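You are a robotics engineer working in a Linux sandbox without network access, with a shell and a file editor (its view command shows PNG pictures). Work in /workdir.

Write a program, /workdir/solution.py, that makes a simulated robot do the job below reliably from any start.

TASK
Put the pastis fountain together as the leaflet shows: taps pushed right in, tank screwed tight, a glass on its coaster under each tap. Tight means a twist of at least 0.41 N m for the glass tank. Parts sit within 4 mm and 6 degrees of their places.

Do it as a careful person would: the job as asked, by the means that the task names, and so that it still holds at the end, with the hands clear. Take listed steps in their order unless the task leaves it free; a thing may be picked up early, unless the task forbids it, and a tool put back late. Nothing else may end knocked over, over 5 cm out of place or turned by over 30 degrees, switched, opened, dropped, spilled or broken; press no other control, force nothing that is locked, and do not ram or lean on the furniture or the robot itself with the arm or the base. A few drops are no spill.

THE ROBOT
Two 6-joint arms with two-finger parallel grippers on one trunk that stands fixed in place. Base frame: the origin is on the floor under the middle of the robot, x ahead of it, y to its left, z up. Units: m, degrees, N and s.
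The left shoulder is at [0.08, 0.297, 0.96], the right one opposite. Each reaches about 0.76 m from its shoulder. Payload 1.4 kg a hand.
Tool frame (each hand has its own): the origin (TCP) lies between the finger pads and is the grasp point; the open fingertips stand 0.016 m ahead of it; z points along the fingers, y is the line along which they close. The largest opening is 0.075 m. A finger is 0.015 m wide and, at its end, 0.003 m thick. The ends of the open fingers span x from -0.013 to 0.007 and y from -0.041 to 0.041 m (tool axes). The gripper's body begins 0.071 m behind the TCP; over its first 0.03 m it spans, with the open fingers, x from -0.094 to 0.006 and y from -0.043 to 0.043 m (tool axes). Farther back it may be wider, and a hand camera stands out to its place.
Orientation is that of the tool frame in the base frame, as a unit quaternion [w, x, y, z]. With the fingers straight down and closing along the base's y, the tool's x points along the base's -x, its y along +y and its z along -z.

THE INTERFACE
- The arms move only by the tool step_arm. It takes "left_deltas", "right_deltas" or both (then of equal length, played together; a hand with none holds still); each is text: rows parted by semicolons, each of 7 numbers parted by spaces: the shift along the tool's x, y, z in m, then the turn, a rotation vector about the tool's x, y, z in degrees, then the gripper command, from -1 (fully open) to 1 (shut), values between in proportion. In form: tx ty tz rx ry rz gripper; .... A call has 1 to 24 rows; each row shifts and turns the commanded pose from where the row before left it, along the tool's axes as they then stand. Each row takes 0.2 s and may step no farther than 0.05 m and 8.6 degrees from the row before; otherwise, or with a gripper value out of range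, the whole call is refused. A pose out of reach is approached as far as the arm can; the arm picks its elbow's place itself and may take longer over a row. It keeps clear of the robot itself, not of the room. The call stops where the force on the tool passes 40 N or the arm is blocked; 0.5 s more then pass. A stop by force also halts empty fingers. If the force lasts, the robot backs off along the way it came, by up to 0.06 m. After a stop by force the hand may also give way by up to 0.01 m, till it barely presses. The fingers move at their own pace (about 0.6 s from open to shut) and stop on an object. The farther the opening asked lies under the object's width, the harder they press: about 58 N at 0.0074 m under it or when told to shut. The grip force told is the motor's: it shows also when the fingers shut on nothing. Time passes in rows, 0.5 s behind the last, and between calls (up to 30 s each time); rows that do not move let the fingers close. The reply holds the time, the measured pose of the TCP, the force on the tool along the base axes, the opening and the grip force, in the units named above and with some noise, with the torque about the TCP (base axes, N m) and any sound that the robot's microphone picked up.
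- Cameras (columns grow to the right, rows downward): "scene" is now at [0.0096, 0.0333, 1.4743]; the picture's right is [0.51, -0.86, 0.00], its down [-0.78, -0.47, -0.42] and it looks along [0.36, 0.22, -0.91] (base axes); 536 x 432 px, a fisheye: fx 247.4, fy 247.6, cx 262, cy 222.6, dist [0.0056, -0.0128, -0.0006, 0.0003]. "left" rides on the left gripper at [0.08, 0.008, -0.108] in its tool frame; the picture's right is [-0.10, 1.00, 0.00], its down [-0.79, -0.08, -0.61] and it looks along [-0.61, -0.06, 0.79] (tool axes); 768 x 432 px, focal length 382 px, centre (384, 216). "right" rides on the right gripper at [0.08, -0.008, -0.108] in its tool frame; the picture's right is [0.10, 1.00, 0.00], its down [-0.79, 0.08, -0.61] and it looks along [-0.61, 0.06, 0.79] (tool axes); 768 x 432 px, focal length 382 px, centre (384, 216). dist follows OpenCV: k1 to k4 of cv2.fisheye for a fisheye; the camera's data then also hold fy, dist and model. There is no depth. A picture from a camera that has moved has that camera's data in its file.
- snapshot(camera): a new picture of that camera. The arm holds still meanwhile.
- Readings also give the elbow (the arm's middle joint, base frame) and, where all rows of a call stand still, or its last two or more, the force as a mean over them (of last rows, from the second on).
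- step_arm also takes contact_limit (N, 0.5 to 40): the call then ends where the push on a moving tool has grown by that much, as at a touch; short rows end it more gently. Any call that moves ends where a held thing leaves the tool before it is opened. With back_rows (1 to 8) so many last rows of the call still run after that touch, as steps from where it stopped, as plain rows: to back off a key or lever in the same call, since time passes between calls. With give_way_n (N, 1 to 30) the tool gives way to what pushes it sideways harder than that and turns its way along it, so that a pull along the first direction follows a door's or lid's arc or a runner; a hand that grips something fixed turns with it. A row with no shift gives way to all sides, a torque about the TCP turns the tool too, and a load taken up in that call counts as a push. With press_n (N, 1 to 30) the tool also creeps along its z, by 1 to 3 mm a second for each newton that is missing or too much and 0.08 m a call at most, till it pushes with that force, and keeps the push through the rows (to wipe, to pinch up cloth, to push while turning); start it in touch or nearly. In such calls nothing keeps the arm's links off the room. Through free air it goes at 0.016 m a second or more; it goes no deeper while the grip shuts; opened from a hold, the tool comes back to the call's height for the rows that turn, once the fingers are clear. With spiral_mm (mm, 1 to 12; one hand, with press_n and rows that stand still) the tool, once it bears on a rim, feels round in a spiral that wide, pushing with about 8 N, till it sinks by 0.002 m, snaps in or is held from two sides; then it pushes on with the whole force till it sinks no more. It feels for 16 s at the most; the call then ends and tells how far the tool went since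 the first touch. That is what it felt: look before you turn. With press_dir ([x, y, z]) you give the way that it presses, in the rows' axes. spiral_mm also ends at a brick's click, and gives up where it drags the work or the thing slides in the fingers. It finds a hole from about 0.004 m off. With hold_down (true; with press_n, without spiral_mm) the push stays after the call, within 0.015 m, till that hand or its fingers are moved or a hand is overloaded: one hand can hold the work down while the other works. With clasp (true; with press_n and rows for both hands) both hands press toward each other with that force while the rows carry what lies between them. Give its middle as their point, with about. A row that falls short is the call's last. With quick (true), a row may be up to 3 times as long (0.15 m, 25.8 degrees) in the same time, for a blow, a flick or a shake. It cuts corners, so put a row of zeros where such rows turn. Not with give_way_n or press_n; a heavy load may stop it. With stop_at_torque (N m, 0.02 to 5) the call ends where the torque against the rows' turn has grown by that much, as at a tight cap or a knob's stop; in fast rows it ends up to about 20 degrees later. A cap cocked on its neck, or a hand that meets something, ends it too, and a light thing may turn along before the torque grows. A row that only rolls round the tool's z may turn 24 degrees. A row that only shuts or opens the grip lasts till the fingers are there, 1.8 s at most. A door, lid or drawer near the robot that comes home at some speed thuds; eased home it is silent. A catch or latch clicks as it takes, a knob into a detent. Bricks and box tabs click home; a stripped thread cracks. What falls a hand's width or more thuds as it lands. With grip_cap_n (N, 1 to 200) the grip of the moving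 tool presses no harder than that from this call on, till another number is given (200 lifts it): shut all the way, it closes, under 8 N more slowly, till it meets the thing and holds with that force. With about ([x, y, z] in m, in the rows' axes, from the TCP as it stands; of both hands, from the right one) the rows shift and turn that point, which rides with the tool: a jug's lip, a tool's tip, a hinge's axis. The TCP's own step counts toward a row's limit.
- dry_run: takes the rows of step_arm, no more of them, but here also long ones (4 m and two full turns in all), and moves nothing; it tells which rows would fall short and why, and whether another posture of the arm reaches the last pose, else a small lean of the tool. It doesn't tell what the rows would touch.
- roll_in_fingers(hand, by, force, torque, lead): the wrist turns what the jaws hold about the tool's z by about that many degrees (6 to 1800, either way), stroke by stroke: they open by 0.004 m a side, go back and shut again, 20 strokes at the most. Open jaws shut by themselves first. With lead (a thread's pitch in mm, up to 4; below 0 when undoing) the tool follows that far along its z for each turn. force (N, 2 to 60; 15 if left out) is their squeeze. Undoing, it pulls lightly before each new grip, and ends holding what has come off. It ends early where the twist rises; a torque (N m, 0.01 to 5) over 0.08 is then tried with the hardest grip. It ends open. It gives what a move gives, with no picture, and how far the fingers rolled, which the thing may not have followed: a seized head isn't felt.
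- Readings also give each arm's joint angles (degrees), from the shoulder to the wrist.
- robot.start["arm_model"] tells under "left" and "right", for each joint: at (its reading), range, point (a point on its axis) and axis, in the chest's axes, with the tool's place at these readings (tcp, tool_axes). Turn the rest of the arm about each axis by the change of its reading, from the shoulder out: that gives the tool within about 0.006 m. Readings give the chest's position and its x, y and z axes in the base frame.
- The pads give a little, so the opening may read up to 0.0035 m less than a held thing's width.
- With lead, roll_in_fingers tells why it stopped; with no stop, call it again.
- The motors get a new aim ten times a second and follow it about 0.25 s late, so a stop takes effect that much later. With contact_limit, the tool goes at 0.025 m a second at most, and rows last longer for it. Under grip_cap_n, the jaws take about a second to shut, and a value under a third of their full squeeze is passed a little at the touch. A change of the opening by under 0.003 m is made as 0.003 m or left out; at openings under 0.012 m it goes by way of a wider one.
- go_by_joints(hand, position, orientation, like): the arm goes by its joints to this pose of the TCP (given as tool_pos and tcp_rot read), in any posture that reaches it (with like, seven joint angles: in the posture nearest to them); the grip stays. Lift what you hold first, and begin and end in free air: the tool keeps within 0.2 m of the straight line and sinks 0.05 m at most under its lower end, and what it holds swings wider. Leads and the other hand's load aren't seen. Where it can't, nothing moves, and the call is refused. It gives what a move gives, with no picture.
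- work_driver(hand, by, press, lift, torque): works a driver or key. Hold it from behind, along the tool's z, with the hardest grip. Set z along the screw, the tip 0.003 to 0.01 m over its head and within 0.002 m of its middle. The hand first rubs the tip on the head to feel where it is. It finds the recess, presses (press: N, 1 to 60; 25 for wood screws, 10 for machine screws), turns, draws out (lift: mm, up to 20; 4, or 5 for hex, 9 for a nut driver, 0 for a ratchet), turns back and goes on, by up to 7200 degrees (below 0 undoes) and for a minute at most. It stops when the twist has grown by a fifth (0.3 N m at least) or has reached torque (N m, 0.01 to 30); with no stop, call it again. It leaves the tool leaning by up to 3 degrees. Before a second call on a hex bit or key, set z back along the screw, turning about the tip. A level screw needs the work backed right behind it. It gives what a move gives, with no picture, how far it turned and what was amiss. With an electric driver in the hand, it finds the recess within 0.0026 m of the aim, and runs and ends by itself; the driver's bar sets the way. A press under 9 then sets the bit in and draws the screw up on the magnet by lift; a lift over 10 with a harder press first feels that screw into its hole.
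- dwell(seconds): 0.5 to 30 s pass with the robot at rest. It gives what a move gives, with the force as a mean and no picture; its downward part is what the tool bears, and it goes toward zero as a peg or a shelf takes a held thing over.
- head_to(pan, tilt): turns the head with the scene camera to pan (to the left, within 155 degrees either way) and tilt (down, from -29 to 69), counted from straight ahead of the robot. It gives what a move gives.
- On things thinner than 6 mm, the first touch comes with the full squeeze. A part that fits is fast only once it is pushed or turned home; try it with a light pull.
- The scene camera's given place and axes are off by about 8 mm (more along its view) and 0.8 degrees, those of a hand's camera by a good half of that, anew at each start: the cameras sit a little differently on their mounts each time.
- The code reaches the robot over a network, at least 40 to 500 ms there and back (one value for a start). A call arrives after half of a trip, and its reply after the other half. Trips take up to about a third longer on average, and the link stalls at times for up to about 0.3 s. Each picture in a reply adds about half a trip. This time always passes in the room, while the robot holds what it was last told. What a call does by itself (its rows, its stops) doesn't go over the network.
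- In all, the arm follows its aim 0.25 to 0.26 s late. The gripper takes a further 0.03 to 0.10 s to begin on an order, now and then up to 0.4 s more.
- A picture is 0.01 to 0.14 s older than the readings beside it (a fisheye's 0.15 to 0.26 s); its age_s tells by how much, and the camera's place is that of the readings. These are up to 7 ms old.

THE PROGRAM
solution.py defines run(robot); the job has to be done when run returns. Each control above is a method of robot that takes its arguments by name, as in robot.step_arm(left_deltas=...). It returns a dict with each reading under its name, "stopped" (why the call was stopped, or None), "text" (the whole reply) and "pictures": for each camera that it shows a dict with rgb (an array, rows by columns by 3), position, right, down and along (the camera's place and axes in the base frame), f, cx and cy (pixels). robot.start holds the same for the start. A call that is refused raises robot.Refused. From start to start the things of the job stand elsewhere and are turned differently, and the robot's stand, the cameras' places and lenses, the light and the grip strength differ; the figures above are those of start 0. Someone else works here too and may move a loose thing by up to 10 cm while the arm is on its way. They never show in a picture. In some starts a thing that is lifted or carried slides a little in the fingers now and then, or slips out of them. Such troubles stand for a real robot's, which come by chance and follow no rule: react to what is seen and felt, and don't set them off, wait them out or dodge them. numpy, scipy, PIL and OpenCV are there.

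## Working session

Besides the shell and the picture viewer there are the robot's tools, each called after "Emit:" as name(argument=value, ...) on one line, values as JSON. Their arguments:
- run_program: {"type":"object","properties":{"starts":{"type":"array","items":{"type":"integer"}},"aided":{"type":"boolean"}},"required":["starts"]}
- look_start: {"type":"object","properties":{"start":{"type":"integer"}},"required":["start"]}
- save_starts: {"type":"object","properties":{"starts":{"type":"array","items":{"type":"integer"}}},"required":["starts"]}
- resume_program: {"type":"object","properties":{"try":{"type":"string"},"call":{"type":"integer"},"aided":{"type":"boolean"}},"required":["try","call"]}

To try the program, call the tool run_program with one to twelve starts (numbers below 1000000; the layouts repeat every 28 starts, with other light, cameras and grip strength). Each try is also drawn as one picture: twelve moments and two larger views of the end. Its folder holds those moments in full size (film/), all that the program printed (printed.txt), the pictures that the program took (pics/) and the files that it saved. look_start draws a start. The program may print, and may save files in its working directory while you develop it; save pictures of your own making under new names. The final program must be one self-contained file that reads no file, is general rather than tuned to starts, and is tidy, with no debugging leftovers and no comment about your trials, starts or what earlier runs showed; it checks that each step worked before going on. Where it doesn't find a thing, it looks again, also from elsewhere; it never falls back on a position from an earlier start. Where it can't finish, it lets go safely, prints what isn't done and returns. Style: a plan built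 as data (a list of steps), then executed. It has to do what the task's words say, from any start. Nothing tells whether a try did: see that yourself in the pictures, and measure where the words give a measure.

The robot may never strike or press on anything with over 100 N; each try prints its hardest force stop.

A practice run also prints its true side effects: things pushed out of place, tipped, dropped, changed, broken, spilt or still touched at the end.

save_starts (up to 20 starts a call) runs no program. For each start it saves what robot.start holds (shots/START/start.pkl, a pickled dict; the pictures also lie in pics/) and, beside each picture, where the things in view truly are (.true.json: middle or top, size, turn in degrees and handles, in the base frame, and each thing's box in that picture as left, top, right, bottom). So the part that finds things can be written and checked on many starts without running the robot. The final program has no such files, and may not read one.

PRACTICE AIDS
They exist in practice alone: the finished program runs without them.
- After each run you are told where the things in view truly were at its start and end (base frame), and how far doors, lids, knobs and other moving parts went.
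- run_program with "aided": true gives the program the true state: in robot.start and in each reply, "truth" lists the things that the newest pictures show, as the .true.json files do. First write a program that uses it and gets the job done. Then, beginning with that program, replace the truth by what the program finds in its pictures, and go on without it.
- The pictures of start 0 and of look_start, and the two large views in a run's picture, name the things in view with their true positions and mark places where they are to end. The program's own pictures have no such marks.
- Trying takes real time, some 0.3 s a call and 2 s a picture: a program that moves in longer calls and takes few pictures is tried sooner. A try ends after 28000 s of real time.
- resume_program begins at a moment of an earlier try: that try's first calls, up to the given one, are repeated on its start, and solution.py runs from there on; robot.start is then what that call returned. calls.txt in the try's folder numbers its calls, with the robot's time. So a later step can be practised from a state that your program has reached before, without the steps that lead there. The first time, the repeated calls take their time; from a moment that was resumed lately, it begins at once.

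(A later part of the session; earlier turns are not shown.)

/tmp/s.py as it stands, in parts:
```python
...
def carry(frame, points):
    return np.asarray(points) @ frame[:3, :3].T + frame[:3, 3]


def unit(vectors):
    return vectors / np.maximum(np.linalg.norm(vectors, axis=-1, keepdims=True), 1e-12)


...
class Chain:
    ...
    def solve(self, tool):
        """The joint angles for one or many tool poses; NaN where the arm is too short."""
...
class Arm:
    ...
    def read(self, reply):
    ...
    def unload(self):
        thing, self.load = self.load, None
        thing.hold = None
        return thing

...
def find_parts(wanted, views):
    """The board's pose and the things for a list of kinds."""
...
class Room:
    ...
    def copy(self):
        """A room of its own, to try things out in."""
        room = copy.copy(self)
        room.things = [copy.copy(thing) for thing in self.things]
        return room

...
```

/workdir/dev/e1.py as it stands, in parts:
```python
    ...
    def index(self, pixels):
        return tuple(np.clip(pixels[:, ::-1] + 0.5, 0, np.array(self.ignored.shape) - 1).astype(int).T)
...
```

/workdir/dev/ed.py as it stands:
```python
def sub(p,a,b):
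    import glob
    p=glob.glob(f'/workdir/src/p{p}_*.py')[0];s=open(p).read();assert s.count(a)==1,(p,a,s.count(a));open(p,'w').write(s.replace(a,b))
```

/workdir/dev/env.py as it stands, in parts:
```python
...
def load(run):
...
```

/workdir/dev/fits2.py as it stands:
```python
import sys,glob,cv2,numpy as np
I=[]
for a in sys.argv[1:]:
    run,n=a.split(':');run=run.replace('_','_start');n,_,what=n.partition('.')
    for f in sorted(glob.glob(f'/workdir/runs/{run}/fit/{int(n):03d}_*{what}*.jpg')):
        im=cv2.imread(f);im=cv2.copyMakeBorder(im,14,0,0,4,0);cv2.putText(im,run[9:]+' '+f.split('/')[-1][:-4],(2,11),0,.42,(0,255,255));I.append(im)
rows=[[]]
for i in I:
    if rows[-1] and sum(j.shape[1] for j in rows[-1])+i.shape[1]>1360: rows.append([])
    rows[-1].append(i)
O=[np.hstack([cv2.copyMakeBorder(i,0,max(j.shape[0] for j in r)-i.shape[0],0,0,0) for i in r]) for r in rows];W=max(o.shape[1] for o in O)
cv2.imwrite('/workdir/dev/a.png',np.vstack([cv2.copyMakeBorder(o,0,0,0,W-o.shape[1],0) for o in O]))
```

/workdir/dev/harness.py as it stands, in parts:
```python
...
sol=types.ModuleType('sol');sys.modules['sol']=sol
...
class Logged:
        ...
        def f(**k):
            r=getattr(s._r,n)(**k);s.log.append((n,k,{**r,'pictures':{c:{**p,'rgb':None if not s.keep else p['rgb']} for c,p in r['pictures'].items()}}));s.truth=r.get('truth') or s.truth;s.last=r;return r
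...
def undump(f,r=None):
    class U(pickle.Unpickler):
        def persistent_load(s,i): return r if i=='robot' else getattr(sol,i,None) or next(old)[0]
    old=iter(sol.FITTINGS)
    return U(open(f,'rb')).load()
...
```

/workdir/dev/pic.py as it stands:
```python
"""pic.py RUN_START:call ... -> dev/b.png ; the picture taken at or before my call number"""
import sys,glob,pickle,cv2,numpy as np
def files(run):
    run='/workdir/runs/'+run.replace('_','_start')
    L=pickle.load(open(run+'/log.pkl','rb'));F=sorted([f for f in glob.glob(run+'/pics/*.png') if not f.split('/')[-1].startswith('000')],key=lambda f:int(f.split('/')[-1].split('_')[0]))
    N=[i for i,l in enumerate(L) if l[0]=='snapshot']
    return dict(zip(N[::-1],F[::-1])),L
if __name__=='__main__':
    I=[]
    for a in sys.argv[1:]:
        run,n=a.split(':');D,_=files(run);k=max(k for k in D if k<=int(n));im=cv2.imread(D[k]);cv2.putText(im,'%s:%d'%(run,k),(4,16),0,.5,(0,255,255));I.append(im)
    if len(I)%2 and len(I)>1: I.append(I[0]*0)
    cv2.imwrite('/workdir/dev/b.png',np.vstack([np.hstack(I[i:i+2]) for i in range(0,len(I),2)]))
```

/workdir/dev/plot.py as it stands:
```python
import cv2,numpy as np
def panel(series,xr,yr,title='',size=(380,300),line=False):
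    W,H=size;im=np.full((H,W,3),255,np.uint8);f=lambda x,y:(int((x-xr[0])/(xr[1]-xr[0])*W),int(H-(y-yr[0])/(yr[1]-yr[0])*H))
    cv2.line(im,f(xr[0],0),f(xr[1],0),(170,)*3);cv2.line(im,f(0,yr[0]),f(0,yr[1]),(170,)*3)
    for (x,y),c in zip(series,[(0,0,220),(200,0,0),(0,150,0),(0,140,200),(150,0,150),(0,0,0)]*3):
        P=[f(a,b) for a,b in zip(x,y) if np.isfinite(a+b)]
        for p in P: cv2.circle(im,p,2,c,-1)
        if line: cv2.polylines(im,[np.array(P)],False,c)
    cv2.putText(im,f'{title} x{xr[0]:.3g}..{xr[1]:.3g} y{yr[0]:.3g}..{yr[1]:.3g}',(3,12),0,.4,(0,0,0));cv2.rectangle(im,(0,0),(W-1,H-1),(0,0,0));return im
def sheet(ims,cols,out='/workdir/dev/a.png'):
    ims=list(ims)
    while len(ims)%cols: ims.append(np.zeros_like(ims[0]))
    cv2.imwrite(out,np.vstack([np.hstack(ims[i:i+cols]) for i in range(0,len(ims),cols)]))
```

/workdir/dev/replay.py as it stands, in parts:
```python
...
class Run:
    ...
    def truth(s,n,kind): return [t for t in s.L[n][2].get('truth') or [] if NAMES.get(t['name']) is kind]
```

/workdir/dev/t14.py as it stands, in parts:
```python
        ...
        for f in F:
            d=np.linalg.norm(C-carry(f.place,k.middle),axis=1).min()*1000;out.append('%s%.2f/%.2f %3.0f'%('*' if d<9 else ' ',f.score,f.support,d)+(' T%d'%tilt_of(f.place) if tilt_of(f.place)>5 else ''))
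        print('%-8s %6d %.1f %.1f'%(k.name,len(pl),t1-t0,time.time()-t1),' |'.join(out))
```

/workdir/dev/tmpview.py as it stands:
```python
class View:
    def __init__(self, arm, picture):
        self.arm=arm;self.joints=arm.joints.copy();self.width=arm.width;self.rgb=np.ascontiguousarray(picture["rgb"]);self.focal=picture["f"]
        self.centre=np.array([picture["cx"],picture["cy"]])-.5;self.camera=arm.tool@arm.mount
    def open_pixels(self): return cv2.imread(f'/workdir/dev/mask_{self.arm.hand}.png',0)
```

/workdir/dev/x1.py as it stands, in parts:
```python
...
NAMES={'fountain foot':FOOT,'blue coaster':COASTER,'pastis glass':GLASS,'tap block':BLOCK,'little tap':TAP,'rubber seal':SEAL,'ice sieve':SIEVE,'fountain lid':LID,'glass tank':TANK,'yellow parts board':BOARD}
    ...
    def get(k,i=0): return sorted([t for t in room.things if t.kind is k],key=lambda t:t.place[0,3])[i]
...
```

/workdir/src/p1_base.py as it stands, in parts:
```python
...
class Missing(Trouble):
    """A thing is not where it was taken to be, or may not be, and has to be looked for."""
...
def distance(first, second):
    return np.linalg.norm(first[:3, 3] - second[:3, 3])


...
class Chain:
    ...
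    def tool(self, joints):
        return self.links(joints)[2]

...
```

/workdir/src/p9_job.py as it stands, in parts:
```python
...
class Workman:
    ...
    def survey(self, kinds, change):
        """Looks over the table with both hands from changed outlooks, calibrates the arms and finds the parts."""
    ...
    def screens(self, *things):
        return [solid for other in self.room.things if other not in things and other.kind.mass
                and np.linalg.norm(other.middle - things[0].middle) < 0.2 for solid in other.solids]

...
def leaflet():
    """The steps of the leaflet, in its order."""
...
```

```bash
cd /workdir; ls runs/037_start224/fit | tail -8; python3 dev/fits2.py 037_224:159.glass 037_224:165.find 037_224:189.find; cat dev/t35.py; cat dev/replay.py
```

```text
155_refit_coaster.jpg
155_refit_foot.jpg
159_refit_glass.jpg
165_find_glass.jpg
171_find_glass.jpg
177_find_glass.jpg
183_find_glass.jpg
189_find_glass.jpg
from x1 import *
_src=open('/workdir/dev/env.py').read();exec(_src[_src.index('def truth'):])
for run in sys.argv[1:]:
    V,T,_=undump(glob.glob('/workdir/runs/*_start%s/survey.pkl'%run)[-1]);t0=time.time()
    B,things=find_parts([s.kind for s in leaflet()],V)
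    print(run,'%.0fs'%(time.time()-t0),' | '.join('%s %.0f t%.0f'%(t.kind.name,1000*min(np.linalg.norm(c-t.middle) for n,L in T.items() if NAMES[n] is t.kind for c in L),tilt_of(t.place)) for t in things),'mem %.0f'%(__import__('resource').getrusage(0).ru_maxrss/1e3),flush=True)
"""Offline access to a logged run: state at a checkpoint, and views at later calls."""
from x1 import *
import pic,cv2,re
class Run:
    def __init__(s,name):
        s.name=name;s.F,s.L=pic.files(name);s.text=open('/workdir/runs/'+name.replace('_','_start')+'/log.txt').read()
    def state(s,n):
        """newest checkpoint at or before call n"""
        for k in range(n,0,-1):
            f='/workdir/dev/ck/'+key(s.L[k][2])+'.pkl'
            if os.path.exists(f) and 'clock' in s.L[k][2]:
                s.rig,s.room,s.parts,s.done,_=undump(f,None)[1];return k
    def at(s,n):
        k=max(k for k in range(n+1) if 'left_joint angles' in s.L[k][2])
        for a in s.rig.arms.values(): a.read(s.L[k][2])
    def view(s,n):
        s.at(n);h=s.L[n][1]['camera'];return View(s.rig.arms[h],{**s.L[n][2]['pictures'][h],'rgb':cv2.imread(s.F[n])[...,::-1]})
    def truth(s,n,kind): return [t for t in s.L[n][2].get('truth') or [] if NAMES.get(t['name']) is kind]
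```

View /workdir/dev/a.png

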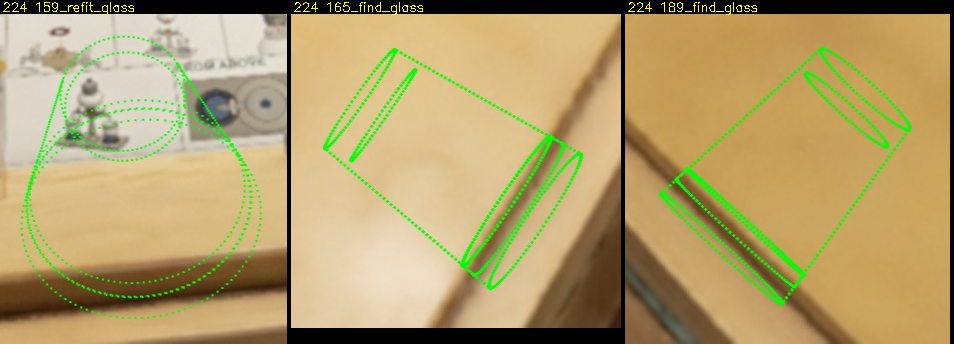

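```bash
cd /workdir/dev; cat > e5.py <<'EOF'
from ed import sub
sub(5,'''    """Where a shape was found. support is the share of its outline that lies on edges in the pictures."""

    def __init__(self, place, support=0.0, points=0, covariance=np.eye(6)):
        self.place, self.support, self.points, self.covariance = place, support, points, covariance
''','''    """Where a shape was found. support is the share of its outline that lies on edges in the pictures.

    weakest is that share for the direction in which it is least; a chance fit to straight edges has next to none.
    """

    def __init__(self, place, support=0.0, weakest=0.0, points=0, covariance=np.eye(6)):
        self.place, self.support, self.weakest, self.points, self.covariance = place, support, weakest, points, covariance
''')
sub(5,'''    return Fit(place, pulls[best].max(1).mean(), len(slope), np.linalg.inv(normal[best])[:6, :6])
''','''    hits, across = pulls[best].max(1), unit(slope[:, :3])
    weakest = np.linalg.eigvals(np.linalg.solve(across.T @ across + np.eye(3), across.T * hits @ across)).real.min()
    return Fit(place, hits.mean(), weakest, len(slope), np.linalg.inv(normal[best])[:6, :6])
''')
EOF
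python3 e5.py; grep -n "Fit(\|\.points\b.*fit\|fit\.points\|covariance" ../src/*.py | cut -c1-140
cat > t41.py <<'EOF'
from x1 import *
_src=open('/workdir/dev/env.py').read();exec(_src[_src.index('def truth'):])
def one(f):
    V,T,_=undump(f);t0=time.time();ALL=[]
    for v in V: v.__dict__.pop('ignored',None)
    old=sol.pick_out
    def po(w,fits,*a):
        ALL[:]=fits;return old(w,fits,*a)
    sol.pick_out=po
    try: B,things=find_parts([s.kind for s in leaflet()],V)
    except Trouble as e: print(e)
    sol.pick_out=old
    o={}
    for k,_,fit in sorted(ALL,key=lambda x:-x[2].support):
        m=carry(fit.place,k.middle);d=[(np.linalg.norm(c-m),i) for n,L in T.items() if NAMES[n] is k for i,c in enumerate(L)]
        d,i=min(d) if d else (9,0)
        key_=(k.name,'T%d'%i if d<.008 else 'near' if d<.03 else 'F')
        if key_[1]!='near': o.setdefault(key_,'%.2f/%.2f'%(fit.support/k.clarity,fit.weakest/k.clarity))
    print(f.split('/')[-2][-3:],'%.0fs'%(time.time()-t0),' '.join('%s%s:%s'%(k[0][:3],k[1],v) for k,v in sorted(o.items())),flush=True)
for run in sys.argv[1:]: one(glob.glob('/workdir/runs/*_start%s/survey.pkl'%run)[-1])
EOF
(python3 t41.py 224 221 223 237 225 > /tmp/o1 2>&1 &  python3 t41.py 226 227 229 232 235 > /tmp/o2 2>&1; wait); cat /tmp/o1 /tmp/o2
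```

```text
../src/p5_sight.py:89:    def __init__(self, place, support=0.0, weakest=0.0, points=0, covariance=np.eye(6)):
../src/p5_sight.py:90:        self.place, self.support, self.weakest, self.points, self.covariance = place, support, weakest, points, covari
../src/p5_sight.py:132:            return Fit(guess)
../src/p5_sight.py:152:    return Fit(place, hits.mean(), weakest, len(slope), np.linalg.inv(normal[best])[:6, :6])
../src/p6_calib.py:13:    covariance = 4 * fit.covariance + np.diag([0.0003, 0.0003, 0.0004, 0.05, 0.05, 0.05]) ** 2
../src/p6_calib.py:16:    return np.r_[error[:3, 3], spin_of(error)], np.linalg.inv(covariance)
224 135s bloF:0.64/0.01 bloT0:0.74/0.62 coaF:0.45/0.39 coaT0:0.88/0.81 coaT1:0.90/0.84 fooF:0.28/0.15 fooT0:0.92/0.87 glaF:0.88/0.05 glaT0:0.71/0.51 glaT1:0.76/0.56 lidF:0.75/0.61 lidT0:1.10/1.04 seaF:0.23/0.12 seaT0:0.88/0.82 sieF:0.33/0.11 sieT0:1.00/0.84 tanF:0.31/0.05 tanT0:0.73/0.58 tapF:0.25/0.08 tapT0:0.84/0.79 tapT1:0.85/0.72
221 37s bloF:0.53/0.03 bloT0:0.88/0.75 coaF:0.44/0.39 coaT0:1.01/0.97 coaT1:1.03/0.93 fooF:0.33/0.20 fooT0:1.07/1.01 glaF:0.61/0.33 glaT0:1.19/0.98 glaT1:1.31/1.10 lidF:0.75/0.71 lidT0:1.17/1.00 seaF:0.20/0.13 seaT0:1.02/0.97 sieF:0.26/0.13 sieT0:1.01/0.94 tanF:0.18/0.10 tanT0:0.90/0.77 tapF:0.30/0.22 tapT0:1.00/0.94 tapT1:1.03/0.98
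223 38s bloF:0.46/0.04 bloT0:0.95/0.81 coaF:0.46/0.36 coaT0:1.03/0.89 coaT1:0.96/0.82 fooF:0.40/0.29 fooT0:1.08/1.01 glaF:0.80/0.69 glaT0:1.37/1.16 glaT1:1.02/0.74 lidF:0.86/0.78 lidT0:0.89/0.77 seaF:0.28/0.17 seaT0:1.04/0.94 sieF:0.51/0.38 sieT0:0.88/0.80 tanF:0.22/0.06 tanT0:0.97/0.87 tapT0:0.85/0.78 tapT1:0.85/0.76
237 40s bloF:0.34/0.00 bloT0:0.88/0.77 coaF:0.40/0.26 coaT0:0.95/0.86 coaT1:0.96/0.89 fooT0:1.05/0.93 glaF:0.69/0.03 glaT0:0.85/0.62 glaT1:0.82/0.60 lidF:0.78/0.68 lidT0:0.98/0.93 seaF:0.24/0.14 seaT0:0.99/0.89 sieF:0.47/0.23 sieT0:0.90/0.84 tanF:0.19/0.12 tanT0:0.85/0.61 tapF:0.21/0.09 tapT0:0.76/0.67 tapT1:0.81/0.78
225 25s bloF:0.53/0.04 bloT0:1.08/1.00 coaF:0.45/0.39 coaT0:1.13/1.07 coaT1:1.04/0.99 fooT0:1.11/1.06 glaF:0.55/0.18 glaT0:1.34/1.17 glaT1:1.13/0.96 lidF:0.83/0.77 lidT0:1.20/1.16 seaF:0.28/0.17 seaT0:1.08/1.04 sieF:0.58/0.33 sieT0:0.95/0.86 tanF:0.19/0.12 tanT0:1.06/0.88 tapF:0.28/0.16 tapT0:1.04/0.99 tapT1:1.02/0.95
226 65s bloF:0.54/0.01 bloT0:1.23/1.11 coaF:0.45/0.38 coaT0:1.07/1.02 coaT1:0.97/0.93 fooT0:1.09/1.05 glaF:0.76/0.53 glaT0:1.13/0.91 glaT1:1.16/0.99 lidF:0.75/0.71 lidT0:1.11/1.03 seaF:0.24/0.15 seaT0:1.02/0.98 sieF:0.43/0.07 sieT0:0.92/0.80 tanF:0.20/0.12 tanT0:0.92/0.80 tapF:0.24/0.12 tapT0:0.97/0.94 tapT1:0.91/0.86
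227 39s bloF:0.43/0.02 bloT0:1.15/1.06 coaF:0.45/0.39 coaT0:1.08/1.01 coaT1:1.07/1.02 fooT0:1.14/1.09 glaF:0.86/0.37 glaT0:1.39/1.24 glaT1:1.09/0.92 lidF:0.77/0.71 lidT0:1.13/1.09 seaF:0.28/0.24 seaT0:1.05/1.01 sieF:0.45/0.17 sieT0:1.08/1.01 tanF:0.23/0.15 tanT0:1.06/0.88 tapF:0.29/0.04 tapT0:1.02/0.98 tapT1:1.01/0.92
229 39s bloF:0.52/0.01 bloT0:1.02/0.83 coaF:0.41/0.34 coaT0:0.84/0.74 coaT1:1.03/0.95 fooF:0.33/0.23 fooT0:1.00/0.95 glaF:0.50/0.12 glaT0:0.98/0.73 glaT1:1.04/0.88 lidF:0.78/0.71 lidT0:1.13/1.10 seaF:0.24/0.17 seaT0:1.04/1.01 sieF:0.24/0.10 sieT0:1.13/1.05 tanF:0.19/0.14 tanT0:0.90/0.81 tapF:0.28/0.20 tapT0:0.96/0.88 tapT1:0.97/0.91
232 35s bloF:0.43/0.00 bloT0:1.12/1.01 coaF:0.48/0.40 coaT0:1.07/0.96 coaT1:1.02/0.92 fooT0:1.07/0.98 glaF:0.77/0.50 glaT0:1.17/0.99 glaT1:0.89/0.60 lidF:0.75/0.63 lidT0:1.08/1.03 seaF:0.26/0.17 seaT0:1.14/1.08 sieF:0.61/0.02 sieT0:0.90/0.87 tanF:0.16/0.11 tanT0:1.03/0.88 tapF:0.25/0.02 tapT0:0.84/0.77 tapT1:0.89/0.82
235 36s bloF:0.54/0.00 bloT0:0.97/0.84 coaF:0.46/0.36 coaT0:1.04/1.00 coaT1:1.07/0.97 fooF:0.33/0.16 fooT0:1.08/1.00 glaF:0.80/0.50 glaT0:1.07/0.82 glaT1:1.16/0.83 lidF:0.82/0.76 lidT0:1.20/1.17 seaF:0.25/0.14 seaT0:1.04/0.96 sieF:0.58/0.04 sieT0:1.14/1.11 tanF:0.19/0.15 tanT0:0.99/0.81 tapF:0.28/0.03 tapT0:1.08/0.99 tapT1:1.08/0.94
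```

```bash
cd /workdir/dev; python3 - <<'EOF'
from replay import *
R=Run('037_225')
for n in range(330,340): r=R.L[n][2];print(n,R.L[n][0],r.get('clock'),r.get('left_gripper_width'),r.get('left_finger_force'),r.get('stopped'),r.get('sound'),[t['centre'] for t in R.truth(n,TANK)])
EOF
cd ..; grep -h "left the tool" runs/0[23]*/log.txt | grep '!!' | cut -c1-90 | awk '{print $3,$4,$5,$6,$7,$8}' | sort | uniq -c | sort -rn | head -30; for s in 221 223 226 235; do echo == $s; grep -n "TROUBLE\|found\|!!" runs/037_start$s/log.txt | cut -c1-190; done
```

```text
330 step_arm 490.7 0.0745 0.1 None None [[0.573, 0.5, 0.792]]
331 step_arm 492.4 0.0566 29.1 None None [[0.573, 0.5, 0.792]]
332 step_arm 493.8 0.057 0.1 None None [[0.576, 0.501, 0.792]]
333 snapshot None None None None None [[0.576, 0.501, 0.792]]
334 step_arm 500.0 0.0 0.1 stopped in row 1 (left hand): the held thing left the tool; the commanded pose is now the measured one None [[0.576, 0.501, 0.792]]
335 step_arm 508.1 0.0 0.0 None None [[0.576, 0.501, 0.792]]
336 step_arm 511.1 0.0 0.0 None None [[0.576, 0.501, 0.792]]
337 snapshot None None None None None [[0.576, 0.501, 0.792]]
338 step_arm 515.5 0.0 0.1 None None [[0.576, 0.501, 0.792]]
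339 snapshot None None None None None [[0.576, 0.501, 0.792]]
      4 stopped in row 4 (left hand):
      3 stopped in row 7 (left hand):
      2 stopped in row 5 (left hand):
      1 stopped in row 9 (left hand):
      1 stopped in row 8 (left hand):
      1 stopped in row 6 (left hand):
      1 stopped in row 4 (right hand):
      1 stopped in row 1 (left hand):
== 221
411:527 TROUBLE Missing('the tank is not where it was') fit>run>tries>approach>look>sight>refit
415:532   found [0.501 0.056 0.944] tilt 1 [0.498, 0.054, 0.946]
== 223
115:156 TROUBLE Missing('the glass is not where it was') fit>fetch>take>grasp>refit
126:168   found [0.430 0.090 0.782] tilt 1 [0.432, 0.09, 0.779]
130:174 TROUBLE Missing('the foot is not where it was') recover>review>sight>refit
134:183   found [0.536 0.234 0.812] tilt 1 [0.537, 0.235, 0.811]
411:543   !! stopped in row 4 (left hand): the held thing left the tool; the commanded pose is now the measured one None
412:543 TROUBLE Missing('the lid is not where it was') fit>fetch>take>line>follow>send
417:553   found [0.527 -0.093 0.763] tilt 1 [0.527, -0.094, 0.763]
422:562   !! stopped in row 4 (left hand): the held thing left the tool; the commanded pose is now the measured one None
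423:562 TROUBLE Missing('the lid is not where it was') fit>fetch>take>line>follow>send
429:572   found [0.523 -0.090 0.763] tilt 0 [0.522, -0.091, 0.763]
== 226
439:546 TROUBLE Missing('the lid is not where it was') fit>fetch>take>grasp>refit
450:558   found [0.457 -0.211 0.763] tilt 1 [0.462, -0.21, 0.763]
== 235
121:169 TROUBLE Missing('the glass is not where it was') fit>fetch>take>grasp>refit
132:181   found [0.631 -0.134 0.778] tilt 0 [0.632, -0.134, 0.779]
```

```bash
cd /workdir; sed -n '126,131p' runs/037_start223/log.txt | cut -c1-150; sed -n '400,412p' runs/037_start221/log.txt | cut -c1-150;  python3 dev/fits2.py 037_223:174.coaster 037_221:523.sieve 037_221:525.sieve 037_221:527.sieve
```

```text
168   found [0.430 0.090 0.782] tilt 1 [0.432, 0.09, 0.779]
170    refit coaster 0.61 n697 [-0.2 2.3 -2.6] [0.1 -0.0 0.4] sd [0.4 0.1 0.1 0.1 0.1 0.2]
170    refit glass 0.64 n376 [0.7 1.0 -0.8] [-0.0 -0.6 -0.0] sd [0.4 0.1 0.1 0.2 0.2 2.0]
174    refit foot 0.26 n442 [-2.6 2.9 1.4] [0.3 0.4 0.1] sd [0.4 0.2 0.2 0.1 0.1 0.1]
174 TROUBLE Missing('the foot is not where it was') recover>review>sight>refit
174 STEP second glass clock 0 real 964
522    refit sieve 0.39 n287 [0.3 -0.7 -1.2] [0.5 -0.7 -0.1] sd [0.4 0.2 0.2 0.2 0.3 2.0]
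522    offset out 10.2 aside 1.1 turn 0.9 true [4.0 -1.0 8.0] tilt 2/0
523    stray [2.4 1.8 0.0]
524    held lid 0.46 n222 [-0.1 0.1 0.0] [-0.0 0.1 0.0] sd [0.2 0.1 0.3 1.3 0.3 1.1]
524    refit sieve 0.42 n267 [0.6 2.2 1.5] [0.8 0.1 -0.5] sd [0.4 0.2 0.3 0.2 0.3 2.0]
524    offset out 9.1 aside 0.6 turn 1.5 true [3.0 -2.0 7.0] tilt 2/0
525    stray [2.4 -0.9 -0.1]
526    held lid 0.53 n224 [0.1 -0.1 -0.0] [0.1 -0.1 -0.0] sd [0.2 0.1 0.3 1.3 0.3 1.1]
526    refit sieve 0.27 n267 [-2.0 0.2 4.3] [0.6 1.1 -0.3] sd [0.5 0.2 0.3 0.2 0.4 2.0]
526    offset out 7.9 aside 2.7 turn 1.3 true [5.0 -3.0 4.0] tilt 2/5
527    offset out 20.0 aside 2.1 turn 0.2 true [2.0 -3.0 19.0] tilt 2/0
527 TROUBLE Missing('the tank is not where it was') fit>run>tries>approach>look>sight>refit
527 STEP lid clock 825 real 2138Traceback (most recent call last):
  File "/workdir/dev/fits2.py", line 11, in <module>
    O=[np.hstack([cv2.copyMakeBorder(i,0,max(j.shape[0] for j in r)-i.shape[0],0,0,0) for i in r]) for r in rows];W=max(o.shape[1] for o in O)
       ~~~~~~~~~^^^^^^^^^^^^^^^^^^^^^^^^^^^^^^^^^^^^^^^^^^^^^^^^^^^^^^^^^^^^^^^^^^^^^^^^^^^^^^^^^^
    return _nx.concatenate(arrs, 1, dtype=dtype, casting=casting)
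           ~~~~~~~~~~~~~~~^^^^^^^^^^^^^^^^^^^^^^^^^^^^^^^^^^^^^^^
ValueError: need at least one array to concatenate
```

View /workdir/dev/a.png

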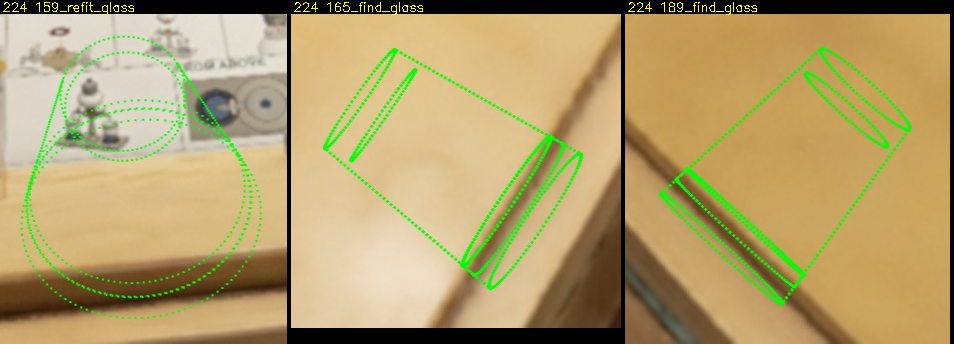

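```bash
cd /workdir; python3 dev/fits2.py 037_223:174.foot 037_221:522.sieve 037_221:522.held 037_221:526.sieve; sed -n '385,400p' runs/037_start221/log.txt | cut -c1-150; sed -n '415,450p' runs/037_start221/log.txt | cut -c1-150
```

```text
512    shut w 16.1 26N
514    held lid 0.53 n208 [-0.4 0.0 0.3] [-0.6 0.6 -0.1] sd [0.2 0.1 0.4 1.3 0.3 1.1]
516    held lid 0.15 n220 [-2.8 2.7 -2.5] [1.3 -1.4 -0.6] sd [0.3 0.2 0.5 1.3 0.6 1.1]
516    held lid 0.44 n224 [-0.7 0.4 -6.1] [-1.3 -2.4 -0.1] sd [0.2 0.1 0.3 3.7 0.3 3.3]
516    refit sieve 0.43 n283 [5.9 -2.2 -1.3] [0.7 -1.3 -0.4] sd [0.5 0.2 0.2 0.2 0.2 2.0]
517    stray [-0.9 0.2 -0.0]
518    held lid 0.44 n224 [0.2 -0.0 -0.0] [-0.0 -0.0 -0.0] sd [0.2 0.1 0.4 1.2 0.3 1.1]
518    refit sieve 0.45 n298 [-2.3 -2.2 -1.5] [0.3 -1.2 0.0] sd [0.4 0.2 0.2 0.2 0.2 2.0]
518    offset out 15.6 aside 2.3 turn 0.6 true [6.0 -1.0 13.0] tilt 2/0
519    stray [-2.2 1.0 0.0]
520    held lid 0.47 n224 [-0.1 0.0 -0.1] [0.0 0.2 0.0] sd [0.2 0.1 0.3 1.3 0.3 1.1]
520    refit sieve 0.42 n278 [-1.1 0.5 1.2] [1.3 -0.2 -0.5] sd [0.4 0.2 0.2 0.1 0.3 2.0]
520    offset out 8.8 aside 3.0 turn 0.7 true [3.0 -2.0 6.0] tilt 2/0
521    stray [-0.3 1.3 0.0]
522    held lid 0.47 n224 [0.0 -0.1 0.0] [0.0 -0.1 -0.0] sd [0.2 0.1 0.3 1.3 0.3 1.1]
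522    refit sieve 0.39 n287 [0.3 -0.7 -1.2] [0.5 -0.7 -0.1] sd [0.4 0.2 0.2 0.2 0.3 2.0]
532   found [0.501 0.056 0.944] tilt 1 [0.498, 0.054, 0.946]
534    refit block 0.29 n25 [-6.2 4.3 -0.9] [-0.0 -0.1 0.6] sd [2.5 0.7 1.0 0.7 0.7 1.7]
534    refit block 0.41 n30 [-8.7 5.0 0.6] [-0.2 -0.1 -0.5] sd [4.6 0.5 1.8 1.4 1.6 1.9]
534    refit tank 0.41 n319 [7.9 -3.1 1.3] [-1.1 -0.6 0.1] sd [0.2 0.3 0.1 0.3 0.3 2.0]
537    held lid 0.48 n223 [0.3 0.0 -0.2] [0.1 0.1 -0.1] sd [0.2 0.1 0.3 1.3 0.3 1.1]
537    refit sieve 0.43 n324 [8.1 -9.8 1.6] [-1.2 -1.5 0.5] sd [0.5 0.2 0.2 0.2 0.2 1.3]
538    stray [-0.4 0.9 -0.0]
539    held lid 0.46 n222 [0.4 -0.3 -0.1] [0.0 -0.3 0.0] sd [0.2 0.1 0.3 1.3 0.3 1.1]
539    refit sieve 0.44 n304 [1.7 -1.0 -0.8] [-1.5 -1.7 0.7] sd [0.5 0.2 0.2 0.2 0.2 1.4]
539    offset out 14.5 aside 1.9 turn 0.6 true [-1.0 2.0 15.0] tilt 1/0
540    stray [-0.7 1.3 -0.0]
541    held lid 0.42 n222 [-0.2 0.2 0.0] [0.0 0.1 -0.0] sd [0.2 0.1 0.4 1.3 0.3 1.1]
541    refit sieve 0.37 n263 [-1.5 1.1 -1.9] [-0.5 0.6 0.1] sd [0.5 0.2 0.3 0.2 0.3 1.4]
541    offset out 10.1 aside 2.6 turn 1.8 true [0.0 1.0 9.0] tilt 1/0
542    stray [-0.3 -0.9 0.0]
543    held lid 0.49 n223 [-0.3 0.1 0.0] [0.1 0.3 -0.0] sd [0.2 0.1 0.3 1.3 0.3 1.1]
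543    refit sieve 0.38 n279 [-0.8 2.3 0.3] [0.6 0.4 5.8] sd [0.5 0.2 0.3 0.2 0.3 1.3]
543    offset out 7.4 aside 1.3 turn 0.9 true [2.0 -1.0 6.0] tilt 3/0
544    stray [0.6 -0.1 -0.0]
545    held lid 0.53 n223 [0.0 -0.0 0.1] [-0.2 -0.2 0.0] sd [0.2 0.1 0.4 1.3 0.3 1.1]
545    refit sieve 0.43 n251 [-0.8 1.7 1.4] [1.3 0.8 3.2] sd [0.5 0.2 0.3 0.2 0.3 1.3]
545    offset out 3.9 aside 1.5 turn 1.0 true [1.0 -1.0 4.0] tilt 3/0
546    stray [1.2 0.0 -0.1]
547    held lid 0.55 n187 [0.0 0.0 0.0] [-0.1 -0.5 -0.0] sd [0.2 0.1 0.4 1.2 0.3 1.1]
547    refit sieve 0.36 n247 [1.3 -1.4 -0.9] [-0.3 0.2 1.4] sd [0.5 0.2 0.3 0.2 0.3 1.5]
547    offset out 2.2 aside 0.8 turn 1.3 true [1.0 -1.0 1.0] tilt 3/0
547   approach 5 [-0.8 -0.6 0.1]
551    held lid 0.58 n188 [0.1 0.0 -0.0] [-0.1 -0.2 0.0] sd [0.2 0.1 0.4 1.2 0.3 1.1]
551    refit sieve 0.45 n221 [0.1 0.3 -0.5] [-0.3 1.0 0.7] sd [0.5 0.1 0.2 0.1 0.2 1.5]
551    offset out 2.1 aside 0.6 turn 1.7 true [1.0 -1.0 1.0] tilt 2/0
554   check left
554    refit sieve 0.30 n177 [-2.1 1.1 3.0] [0.6 1.3 2.8] sd [0.8 0.2 0.5 0.2 0.4 1.5]
554    refit sieve 0.37 n164 [-8.4 2.0 1.4] [1.7 5.6 0.1] sd [0.8 0.2 0.4 0.2 0.4 2.1]
554    refit lid 0.50 n139 [0.7 -0.3 -3.3] [-0.9 -3.0 0.0] sd [0.4 0.5 0.2 0.4 0.4 2.0]
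554    offset out -1.0 aside 2.6 turn 5.8 true [1.0 0.0 -0.0] tilt 0/0
557   check right
```

View /workdir/dev/a.png

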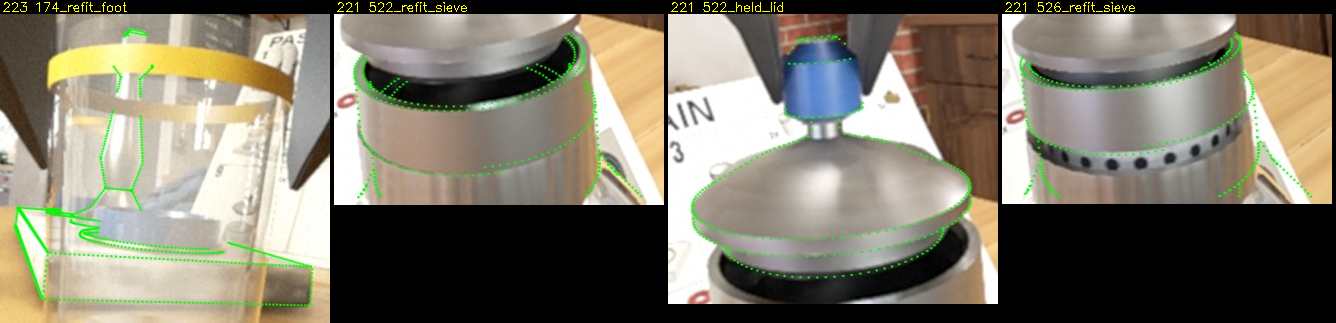

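```bash
cd /workdir/dev; cat > e6.py <<'EOF'
from ed import sub
sub(5,'''    weakest is that share for the direction in which it is least; a chance fit to straight edges has next to none.
    """

    def __init__(self, place, support=0.0, weakest=0.0, points=0, covariance=np.eye(6)):
        self.place, self.support, self.weakest, self.points, self.covariance = place, support, weakest, points, covariance
''','''    sureness is lower than that where the edges leave a direction open, as in a chance fit to a straight edge.
    """

    def __init__(self, place, support=0.0, sureness=0.0, points=0, covariance=np.eye(6)):
        self.place, self.support, self.sureness = place, support, sureness
        self.points, self.covariance = points, covariance
''')
sub(5,'''    weakest = np.linalg.eigvals(np.linalg.solve(across.T @ across + np.eye(3), across.T * hits @ across)).real.min()
    return Fit(place, hits.mean(), weakest, len(slope), np.linalg.inv(normal[best])[:6, :6])
''','''    shares = linalg.eigvalsh(across.T * hits @ across + 3 * hits.mean() * np.eye(3), across.T @ across + 3 * np.eye(3))
    return Fit(place, hits.mean(), min(hits.mean(), 1.5 * shares.min()), len(slope), np.linalg.inv(normal[best])[:6, :6])
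''')
sub('6a','key=lambda own: -own[2].support / own[0].clarity','key=lambda own: -own[2].sureness / own[0].clarity')
sub('6a','fit.support > least * kind.clarity','fit.sureness > least * kind.clarity')
sub(9,'if fit.support > 0.7 * thing.clarity:','if fit.sureness > 0.68 * thing.clarity:')
sub(9,'if fit.support > 0.6 * kind.clarity:','if fit.sureness > 0.55 * kind.clarity:')
sub(2,'''                for own in self.arms.values():
                    own.aim, own.sag = own.told.tool(own.joints), np.zeros(6)
                if arm.load and "left the tool" in stopped:
                    raise Missing(arm.unload())
''','''                for own in self.arms.values():
                    own.aim, own.sag = own.told.tool(own.joints), np.zeros(6)
                for own in self.arms.values():
                    if own.load and "left the tool" in stopped:
                        raise Missing(own.unload())
''')
sub(9,'''        elif stayed:
            self.doubtful += [step for step in self.done[1:] if self.parts[step] is thing]
        elif thing.kind.mass >= GLASS.mass:
''','''        elif not stayed and thing.kind.mass >= GLASS.mass and before[2, 3] > self.room.board[2, 3] + 0.01:
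''')
sub(9,'''        stayed = distance(thing.place, before) < 0.008
''','''        stayed = distance(thing.place, before) < 0.008
        if stayed and thing in map(self.parts.get, self.done[1:]):
            thing.place = before
''')
sub(9,'''If it has moved, the parts on it are lost too, and if it is heavy it may have hit others."""''','''If it has moved, the parts on it are lost too; if it fell hard, it may have hit others."""''')
EOF
python3 e6.py; head -30 ../src/p1_base.py; grep -n "def hidden" -A14 ../src/p3_shapes.py
```

```text
"""Assembles the pastis fountain in the order of its leaflet."""
import collections
import contextlib
import copy
import functools
import itertools

import cv2
import numpy as np
from scipy import ndimage, optimize, sparse
from scipy.spatial import ConvexHull
from scipy.spatial.transform import Rotation

HANDS = ("left", "right")
SIDE = {"left": 1, "right": -1}
OTHER = {"left": "right", "right": "left"}
UP = np.array([0.0, 0.0, 1.0])


class Trouble(Exception):
    """A step did not work out as it should."""


class Stopped(Trouble):
    """A move was cut short by what it met."""


class Missing(Trouble):
    """A thing is not where it was taken to be, or may not be, and has to be looked for."""

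123:def hidden(solids, points, eye):
124-    result = np.zeros(len(points), bool)
125-    for solid in solids:
126-        if not solid.clear:
127-            back = inverse(solid.frame)
128-            result |= solid.hides(carry(back, points), carry(back, eye))
129-    return result
130-
131-
132-def gap(solids, points):
133-    return np.min([solid.gap(carry(inverse(solid.frame), points)) for solid in solids], 0)
134-
135-
136-def moved(solids, frame):
137-    copies = [copy.copy(solid) for solid in solids]
```

```bash
cd /workdir/dev; cat > e7.py <<'EOF'
from ed import sub
sub(1,'from scipy import ndimage, optimize, sparse','from scipy import linalg, ndimage, optimize, sparse')
sub(9,'''        middle, view, screens = things[0].middle, copy.copy(arm.view), self.screens(*things)
''','''        middle, view, screens = things[0].middle, copy.copy(arm.view), self.screens(*things)
        for screen in screens:
            screen.clear = False  # what lies behind glass shows poorly
''')
EOF
python3 e7.py; sed -i 's/fit.weakest/fit.sureness/' t41.py; sed -i 's/\.support/.sureness/g' t40.py
(python3 t41.py 224 > /tmp/o1 2>&1 &  python3 t40.py 2>&1 | tr -d "'" > /tmp/o2; wait); cat /tmp/o1 /tmp/o2; python3 t35.py 224
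```

```text
224 120s bloF:0.64/0.02 bloT0:0.74/0.74 coaF:0.45/0.45 coaT0:0.88/0.88 coaT1:0.90/0.90 fooF:0.28/0.23 fooT0:0.92/0.92 glaF:0.88/0.10 glaT0:0.71/0.71 glaT1:0.76/0.76 lidF:0.75/0.75 lidT0:1.10/1.10 seaF:0.23/0.19 seaT0:0.88/0.88 sieF:0.33/0.17 sieT0:1.00/1.00 tanF:0.31/0.08 tanT0:0.73/0.73 tapF:0.25/0.13 tapT0:0.84/0.84 tapT1:0.85/0.85
028_120 488 tank 10s {false: [0.43/229>0.08/20, 0.33/127>0.06/187, 0.31/520>0.09/137]}
028_131 525 lid 5s {true: [1.07/227>0.96/110], false: [0.37/230>0.23/113, 0.31/285>0.26/146, 0.28/172>0.74/104]}
028_131 564 tank 9s {false: [0.47/536>0.42/293, 0.47/490>0.04/110, 0.42/486>0.04/110]}
028_134 150 foot 3s {true: [0.84/657>0.96/577], false: [0.40/499>0.42/501, 0.40/526>0.25/466, 0.12/757>0.07/648]}
028_134 196 glass 7s {true: [0.79/559>0.70/298], false: [0.20/732>0.01/526, 0.18/620>0.06/272, 0.16/734>0.01/488]}
028_134 574 lid 3s {true: [0.99/228>0.99/124], false: [0.33/226>0.15/124, 0.19/235>0.13/129, 0.17/233>0.15/135]}
028_141 575 tank 9s {false: [0.40/172>0.02/127, 0.32/428>0.06/200, 0.32/195>0.00/170]}
028_151 181 foot 3s {true: [0.74/1424>0.80/631], false: [0.27/1382>0.80/626, 0.26/1395>0.17/763]}
028_151 503 tank 10s {false: [0.39/197>0.00/62, 0.38/199>0.00/108, 0.29/210>0.02/234]}
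028_151 622 lid 2s {true: [0.84/234>0.76/108], false: [0.24/218>0.27/115, 0.19/226>0.26/114, 0.15/250>0.00/36]}
029_198 154 glass 7s {true: [0.93/591>1.14/293], false: [0.85/604>0.97/203, 0.60/558>0.31/302, 0.47/650>0.21/293]}
029_205 571 lid 4s {true: [1.27/230>1.23/105], false: [0.39/208>0.02/148, 0.34/211>0.01/146, 0.32/188>0.02/104]}
029_211 356 tank 4s {true: [0.98/636>0.95/318], false: [0.16/521>0.11/261, 0.16/521>0.08/232, 0.15/778>0.09/389]}
029_212 194 glass 3s {true: [1.02/638>1.34/389], false: [0.22/627>0.00/27, 0.21/577>0.05/54, 0.08/621>0.12/148]}
032_210 80 foot 3s {true: [1.03/1354>1.06/639], false: [0.37/950>0.39/523]}
032_210 230 glass 7s {true: [1.29/670>1.34/303], false: [0.49/603>0.07/315, 0.43/601>0.11/159, 0.39/593>0.21/216]}
032_210 772 block 9s {false: [0.69/76>0.00/91, 0.67/167>0.01/20, 0.67/85>0.15/47]}
032_210 783 tank 10s {false: [0.41/202>0.14/99, 0.36/198>0.00/45, 0.36/281>0.07/218]}
032_213 124 glass 7s {true: [1.17/613>1.51/180], false: [0.45/531>0.13/242, 0.44/531>0.13/243, 0.40/394>0.20/161]}
032_213 204 foot 2s {true: [0.77/686>0.80/615], false: [0.34/634>0.21/727, 0.34/660>0.13/690, 0.19/733>0.07/542]}
032_217 209 block 4s {true: [1.08/376>0.87/97], false: [0.43/233>0.04/49, 0.41/381>0.39/96, 0.41/337>0.77/73]}
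032_220 66 coaster 5s {true: [1.07/315>1.02/136], false: [0.53/116>0.00/29, 0.24/306>0.13/130, 0.23/193>0.24/87]}
032_220 215 tap 7s {true: [0.95/308>0.97/147], false: [0.52/293>0.46/151, 0.50/303>0.34/131, 0.49/273>0.31/132]}
224 98s lid 2 t1 | sieve 3 t1 | foot 1 t1 | coaster 2 t1 | coaster 2 t1 | seal 2 t1 | tap 2 t0 | tap 2 t1 | glass 2 t1 | block 3 t1 | tank 3 t1 | glass 2 t1 mem 403
```

```bash
cd /workdir/dev; cat > e8.py <<'EOF'
from ed import sub
sub('6a','known=(), least=0.62)','known=(), least=0.56)')
sub(9,'(([was] * 3, 0.13, 0.75), (around, 0.2, 0.75), (everywhere, 1.0, 0.62))','(([was] * 3, 0.13, 0.68), (around, 0.2, 0.62), (everywhere, 1.0, 0.55))')
sub(9,'if fit.sureness > 0.55 * kind.clarity:','if fit.sureness > 0.5 * kind.clarity:')
sub('6a','fits, known, 0.85)) < count','fits, known, 0.8)) < count')
EOF
python3 e8.py; ls ../shots | tr '\n' ' '; ls . | tr '\n' ' '
```

```text
0 1 10 11 12 13 14 15 16 17 18 19 2 20 21 22 23 24 25 26 27 3 4 5 6 7 8 9 __pycache__ a.png b.png build.py cal_cache.py ck crop.py devlog.py e1.py e2.py e3.py e4.py e5.py e6.py e7.py e8.py ed.py env.py f1.py fake.py fits.py fits2.py g2.py g_hand.py g_parts.py geo.py harness.py j2.py j3.py j4.py j5.py jl.py jl2.py kfit.py kfit2.py kin0.py lg.py lib0.py live.py m0.png m1.png mask_left.png mask_right.png mkck.py mm.py mont.py o1.txt o2.txt pic.py plan28.py plot.py pv.py replay.py sfm.py stub.py sup.py t1.py t10.py t11.py t12.py t13.py t14.py t15.py t16.py t17.py t18.py t19.py t2.py t20.py t21.py t22.py t23.py t24.py t25.py t26.py t27.py t28.py t29.py t3.py t30.py t31.py t32.py t33.py t34.py t35.py t36.py t37.py t38.py t39.py t4.py t40.py t41.py t5.py t6.py t7.py t8.py t9.py tab.py tm.py tmpview.py vw.py x1.py x2.py 
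```

Emit:
save_starts(starts=[240,241,242,243,244,245,246,247,248,249,250,251,252,253,254,255,256,257,258,259])

```text
shots/240: start.pkl, pics/000_scene.true.json, pics/000_right.true.json, pics/000_left.true.json
shots/241: start.pkl, pics/000_scene.true.json, pics/000_right.true.json, pics/000_left.true.json
shots/242: start.pkl, pics/000_scene.true.json, pics/000_right.true.json, pics/000_left.true.json
shots/243: start.pkl, pics/000_scene.true.json, pics/000_right.true.json, pics/000_left.true.json
shots/244: start.pkl, pics/000_scene.true.json, pics/000_right.true.json, pics/000_left.true.json
shots/245: start.pkl, pics/000_scene.true.json, pics/000_right.true.json, pics/000_left.true.json
shots/246: start.pkl, pics/000_scene.true.json, pics/000_right.true.json, pics/000_left.true.json
shots/247: start.pkl, pics/000_scene.true.json, pics/000_right.true.json, pics/000_left.true.json
shots/248: start.pkl, pics/000_scene.true.json, pics/000_right.true.json, pics/000_left.true.json
shots/249: start.pkl, pics/000_scene.true.json, pics/000_right.true.json, pics/000_left.true.json
shots/250: start.pkl, pics/000_scene.true.json, pics/000_right.true.json, pics/000_left.true.json
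shots/251: start.pkl, pics/000_scene.true.json, pics/000_right.true.json, pics/000_left.true.json
shots/252: start.pkl, pics/000_scene.true.json, pics/000_right.true.json, pics/000_left.true.json
shots/253: start.pkl, pics/000_scene.true.json, pics/000_right.true.json, pics/000_left.true.json
shots/254: start.pkl, pics/000_scene.true.json, pics/000_right.true.json, pics/000_left.true.json
shots/255: start.pkl, pics/000_scene.true.json, pics/000_right.true.json, pics/000_left.true.json
shots/256: start.pkl, pics/000_scene.true.json, pics/000_right.true.json, pics/000_left.true.json
shots/257: start.pkl, pics/000_scene.true.json, pics/000_right.true.json, pics/000_left.true.json
shots/258: start.pkl, pics/000_scene.true.json, pics/000_right.true.json, pics/000_left.true.json
shots/259: start.pkl, pics/000_scene.true.json, pics/000_right.true.json, pics/000_left.true.json
```

```bash
cd /workdir; grep -n "0.68), (around" src/p9_job.py | cut -c1-140; cat solution.py; python3 - <<'EOF'
import pickle,cv2,numpy as np
for n in [0]+list(range(240,260)):
    st=pickle.load(open(f'shots/{n}/start.pkl','rb'));o=[]
    for h in ('left','right'):
        g=cv2.cvtColor(np.ascontiguousarray(st['pictures'][h]['rgb']),cv2.COLOR_RGB2GRAY).astype(np.float32)
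        def gm(s):
            b=cv2.GaussianBlur(g,(0,0),s);return np.hypot(*np.gradient(b))
        a,b=gm(.6),gm(2.5);m=b>np.percentile(b,98)
        noise=np.median(abs(g-cv2.GaussianBlur(g,(0,0),1.2)))
        o.append('sharp %.2f mean %3.0f noise %.1f sat %.2f'%(np.percentile(a[m],90)/np.percentile(b[m],90),g.mean(),noise,(g>250).mean()))
    print(n,n%28,' | '.join(o))
EOF
```

```text
160:        for points, reach, least in (([was] * 3, 0.13, 0.68), (around, 0.2, 0.62), (everywhere, 1.0, 0.55)):
import sys;sys.path.insert(0,'/workdir/dev')
import live
def run(robot): live.go(robot, keep=True)
0 0 sharp 2.49 mean 115 noise 1.0 sat 0.00 | sharp 2.90 mean  91 noise 0.8 sat 0.00
240 16 sharp 2.40 mean 146 noise 1.3 sat 0.03 | sharp 2.97 mean 117 noise 0.9 sat 0.02
241 17 sharp 2.22 mean 142 noise 1.7 sat 0.03 | sharp 3.28 mean  99 noise 1.4 sat 0.00
242 18 sharp 3.19 mean 112 noise 0.9 sat 0.01 | sharp 2.10 mean 141 noise 1.1 sat 0.00
243 19 sharp 2.74 mean 105 noise 1.3 sat 0.00 | sharp 3.08 mean 113 noise 1.3 sat 0.01
244 20 sharp 2.63 mean 109 noise 1.8 sat 0.00 | sharp 2.71 mean 117 noise 1.0 sat 0.00
245 21 sharp 3.03 mean  98 noise 0.9 sat 0.01 | sharp 2.74 mean 104 noise 0.8 sat 0.00
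246 22 sharp 2.26 mean 101 noise 0.8 sat 0.00 | sharp 2.05 mean  80 noise 1.2 sat 0.00
247 23 sharp 2.56 mean 122 noise 0.8 sat 0.00 | sharp 2.10 mean 128 noise 0.8 sat 0.01
248 24 sharp 3.15 mean 120 noise 1.7 sat 0.00 | sharp 2.74 mean 115 noise 1.1 sat 0.02
249 25 sharp 2.53 mean 136 noise 0.9 sat 0.03 | sharp 2.74 mean 131 noise 1.0 sat 0.02
250 26 sharp 3.07 mean 135 noise 1.7 sat 0.00 | sharp 2.20 mean 106 noise 1.0 sat 0.00
251 27 sharp 2.83 mean 132 noise 0.8 sat 0.02 | sharp 2.63 mean 100 noise 1.6 sat 0.01
252 0 sharp 2.62 mean 122 noise 0.8 sat 0.01 | sharp 3.20 mean 114 noise 0.8 sat 0.00
253 1 sharp 2.67 mean 108 noise 0.9 sat 0.00 | sharp 2.09 mean  96 noise 1.3 sat 0.00
254 2 sharp 2.98 mean 138 noise 1.7 sat 0.03 | sharp 2.69 mean  99 noise 1.3 sat 0.00
255 3 sharp 3.19 mean 109 noise 1.5 sat 0.01 | sharp 2.69 mean 122 noise 1.3 sat 0.00
256 4 sharp 2.54 mean  98 noise 0.7 sat 0.00 | sharp 2.11 mean 136 noise 0.7 sat 0.01
257 5 sharp 2.85 mean  97 noise 1.3 sat 0.00 | sharp 2.59 mean 113 noise 1.2 sat 0.00
258 6 sharp 2.14 mean 124 noise 1.2 sat 0.00 | sharp 2.42 mean 112 noise 0.7 sat 0.00
259 7 sharp 3.36 mean 101 noise 1.0 sat 0.00 | sharp 2.41 mean  99 noise 1.4 sat 0.00
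```

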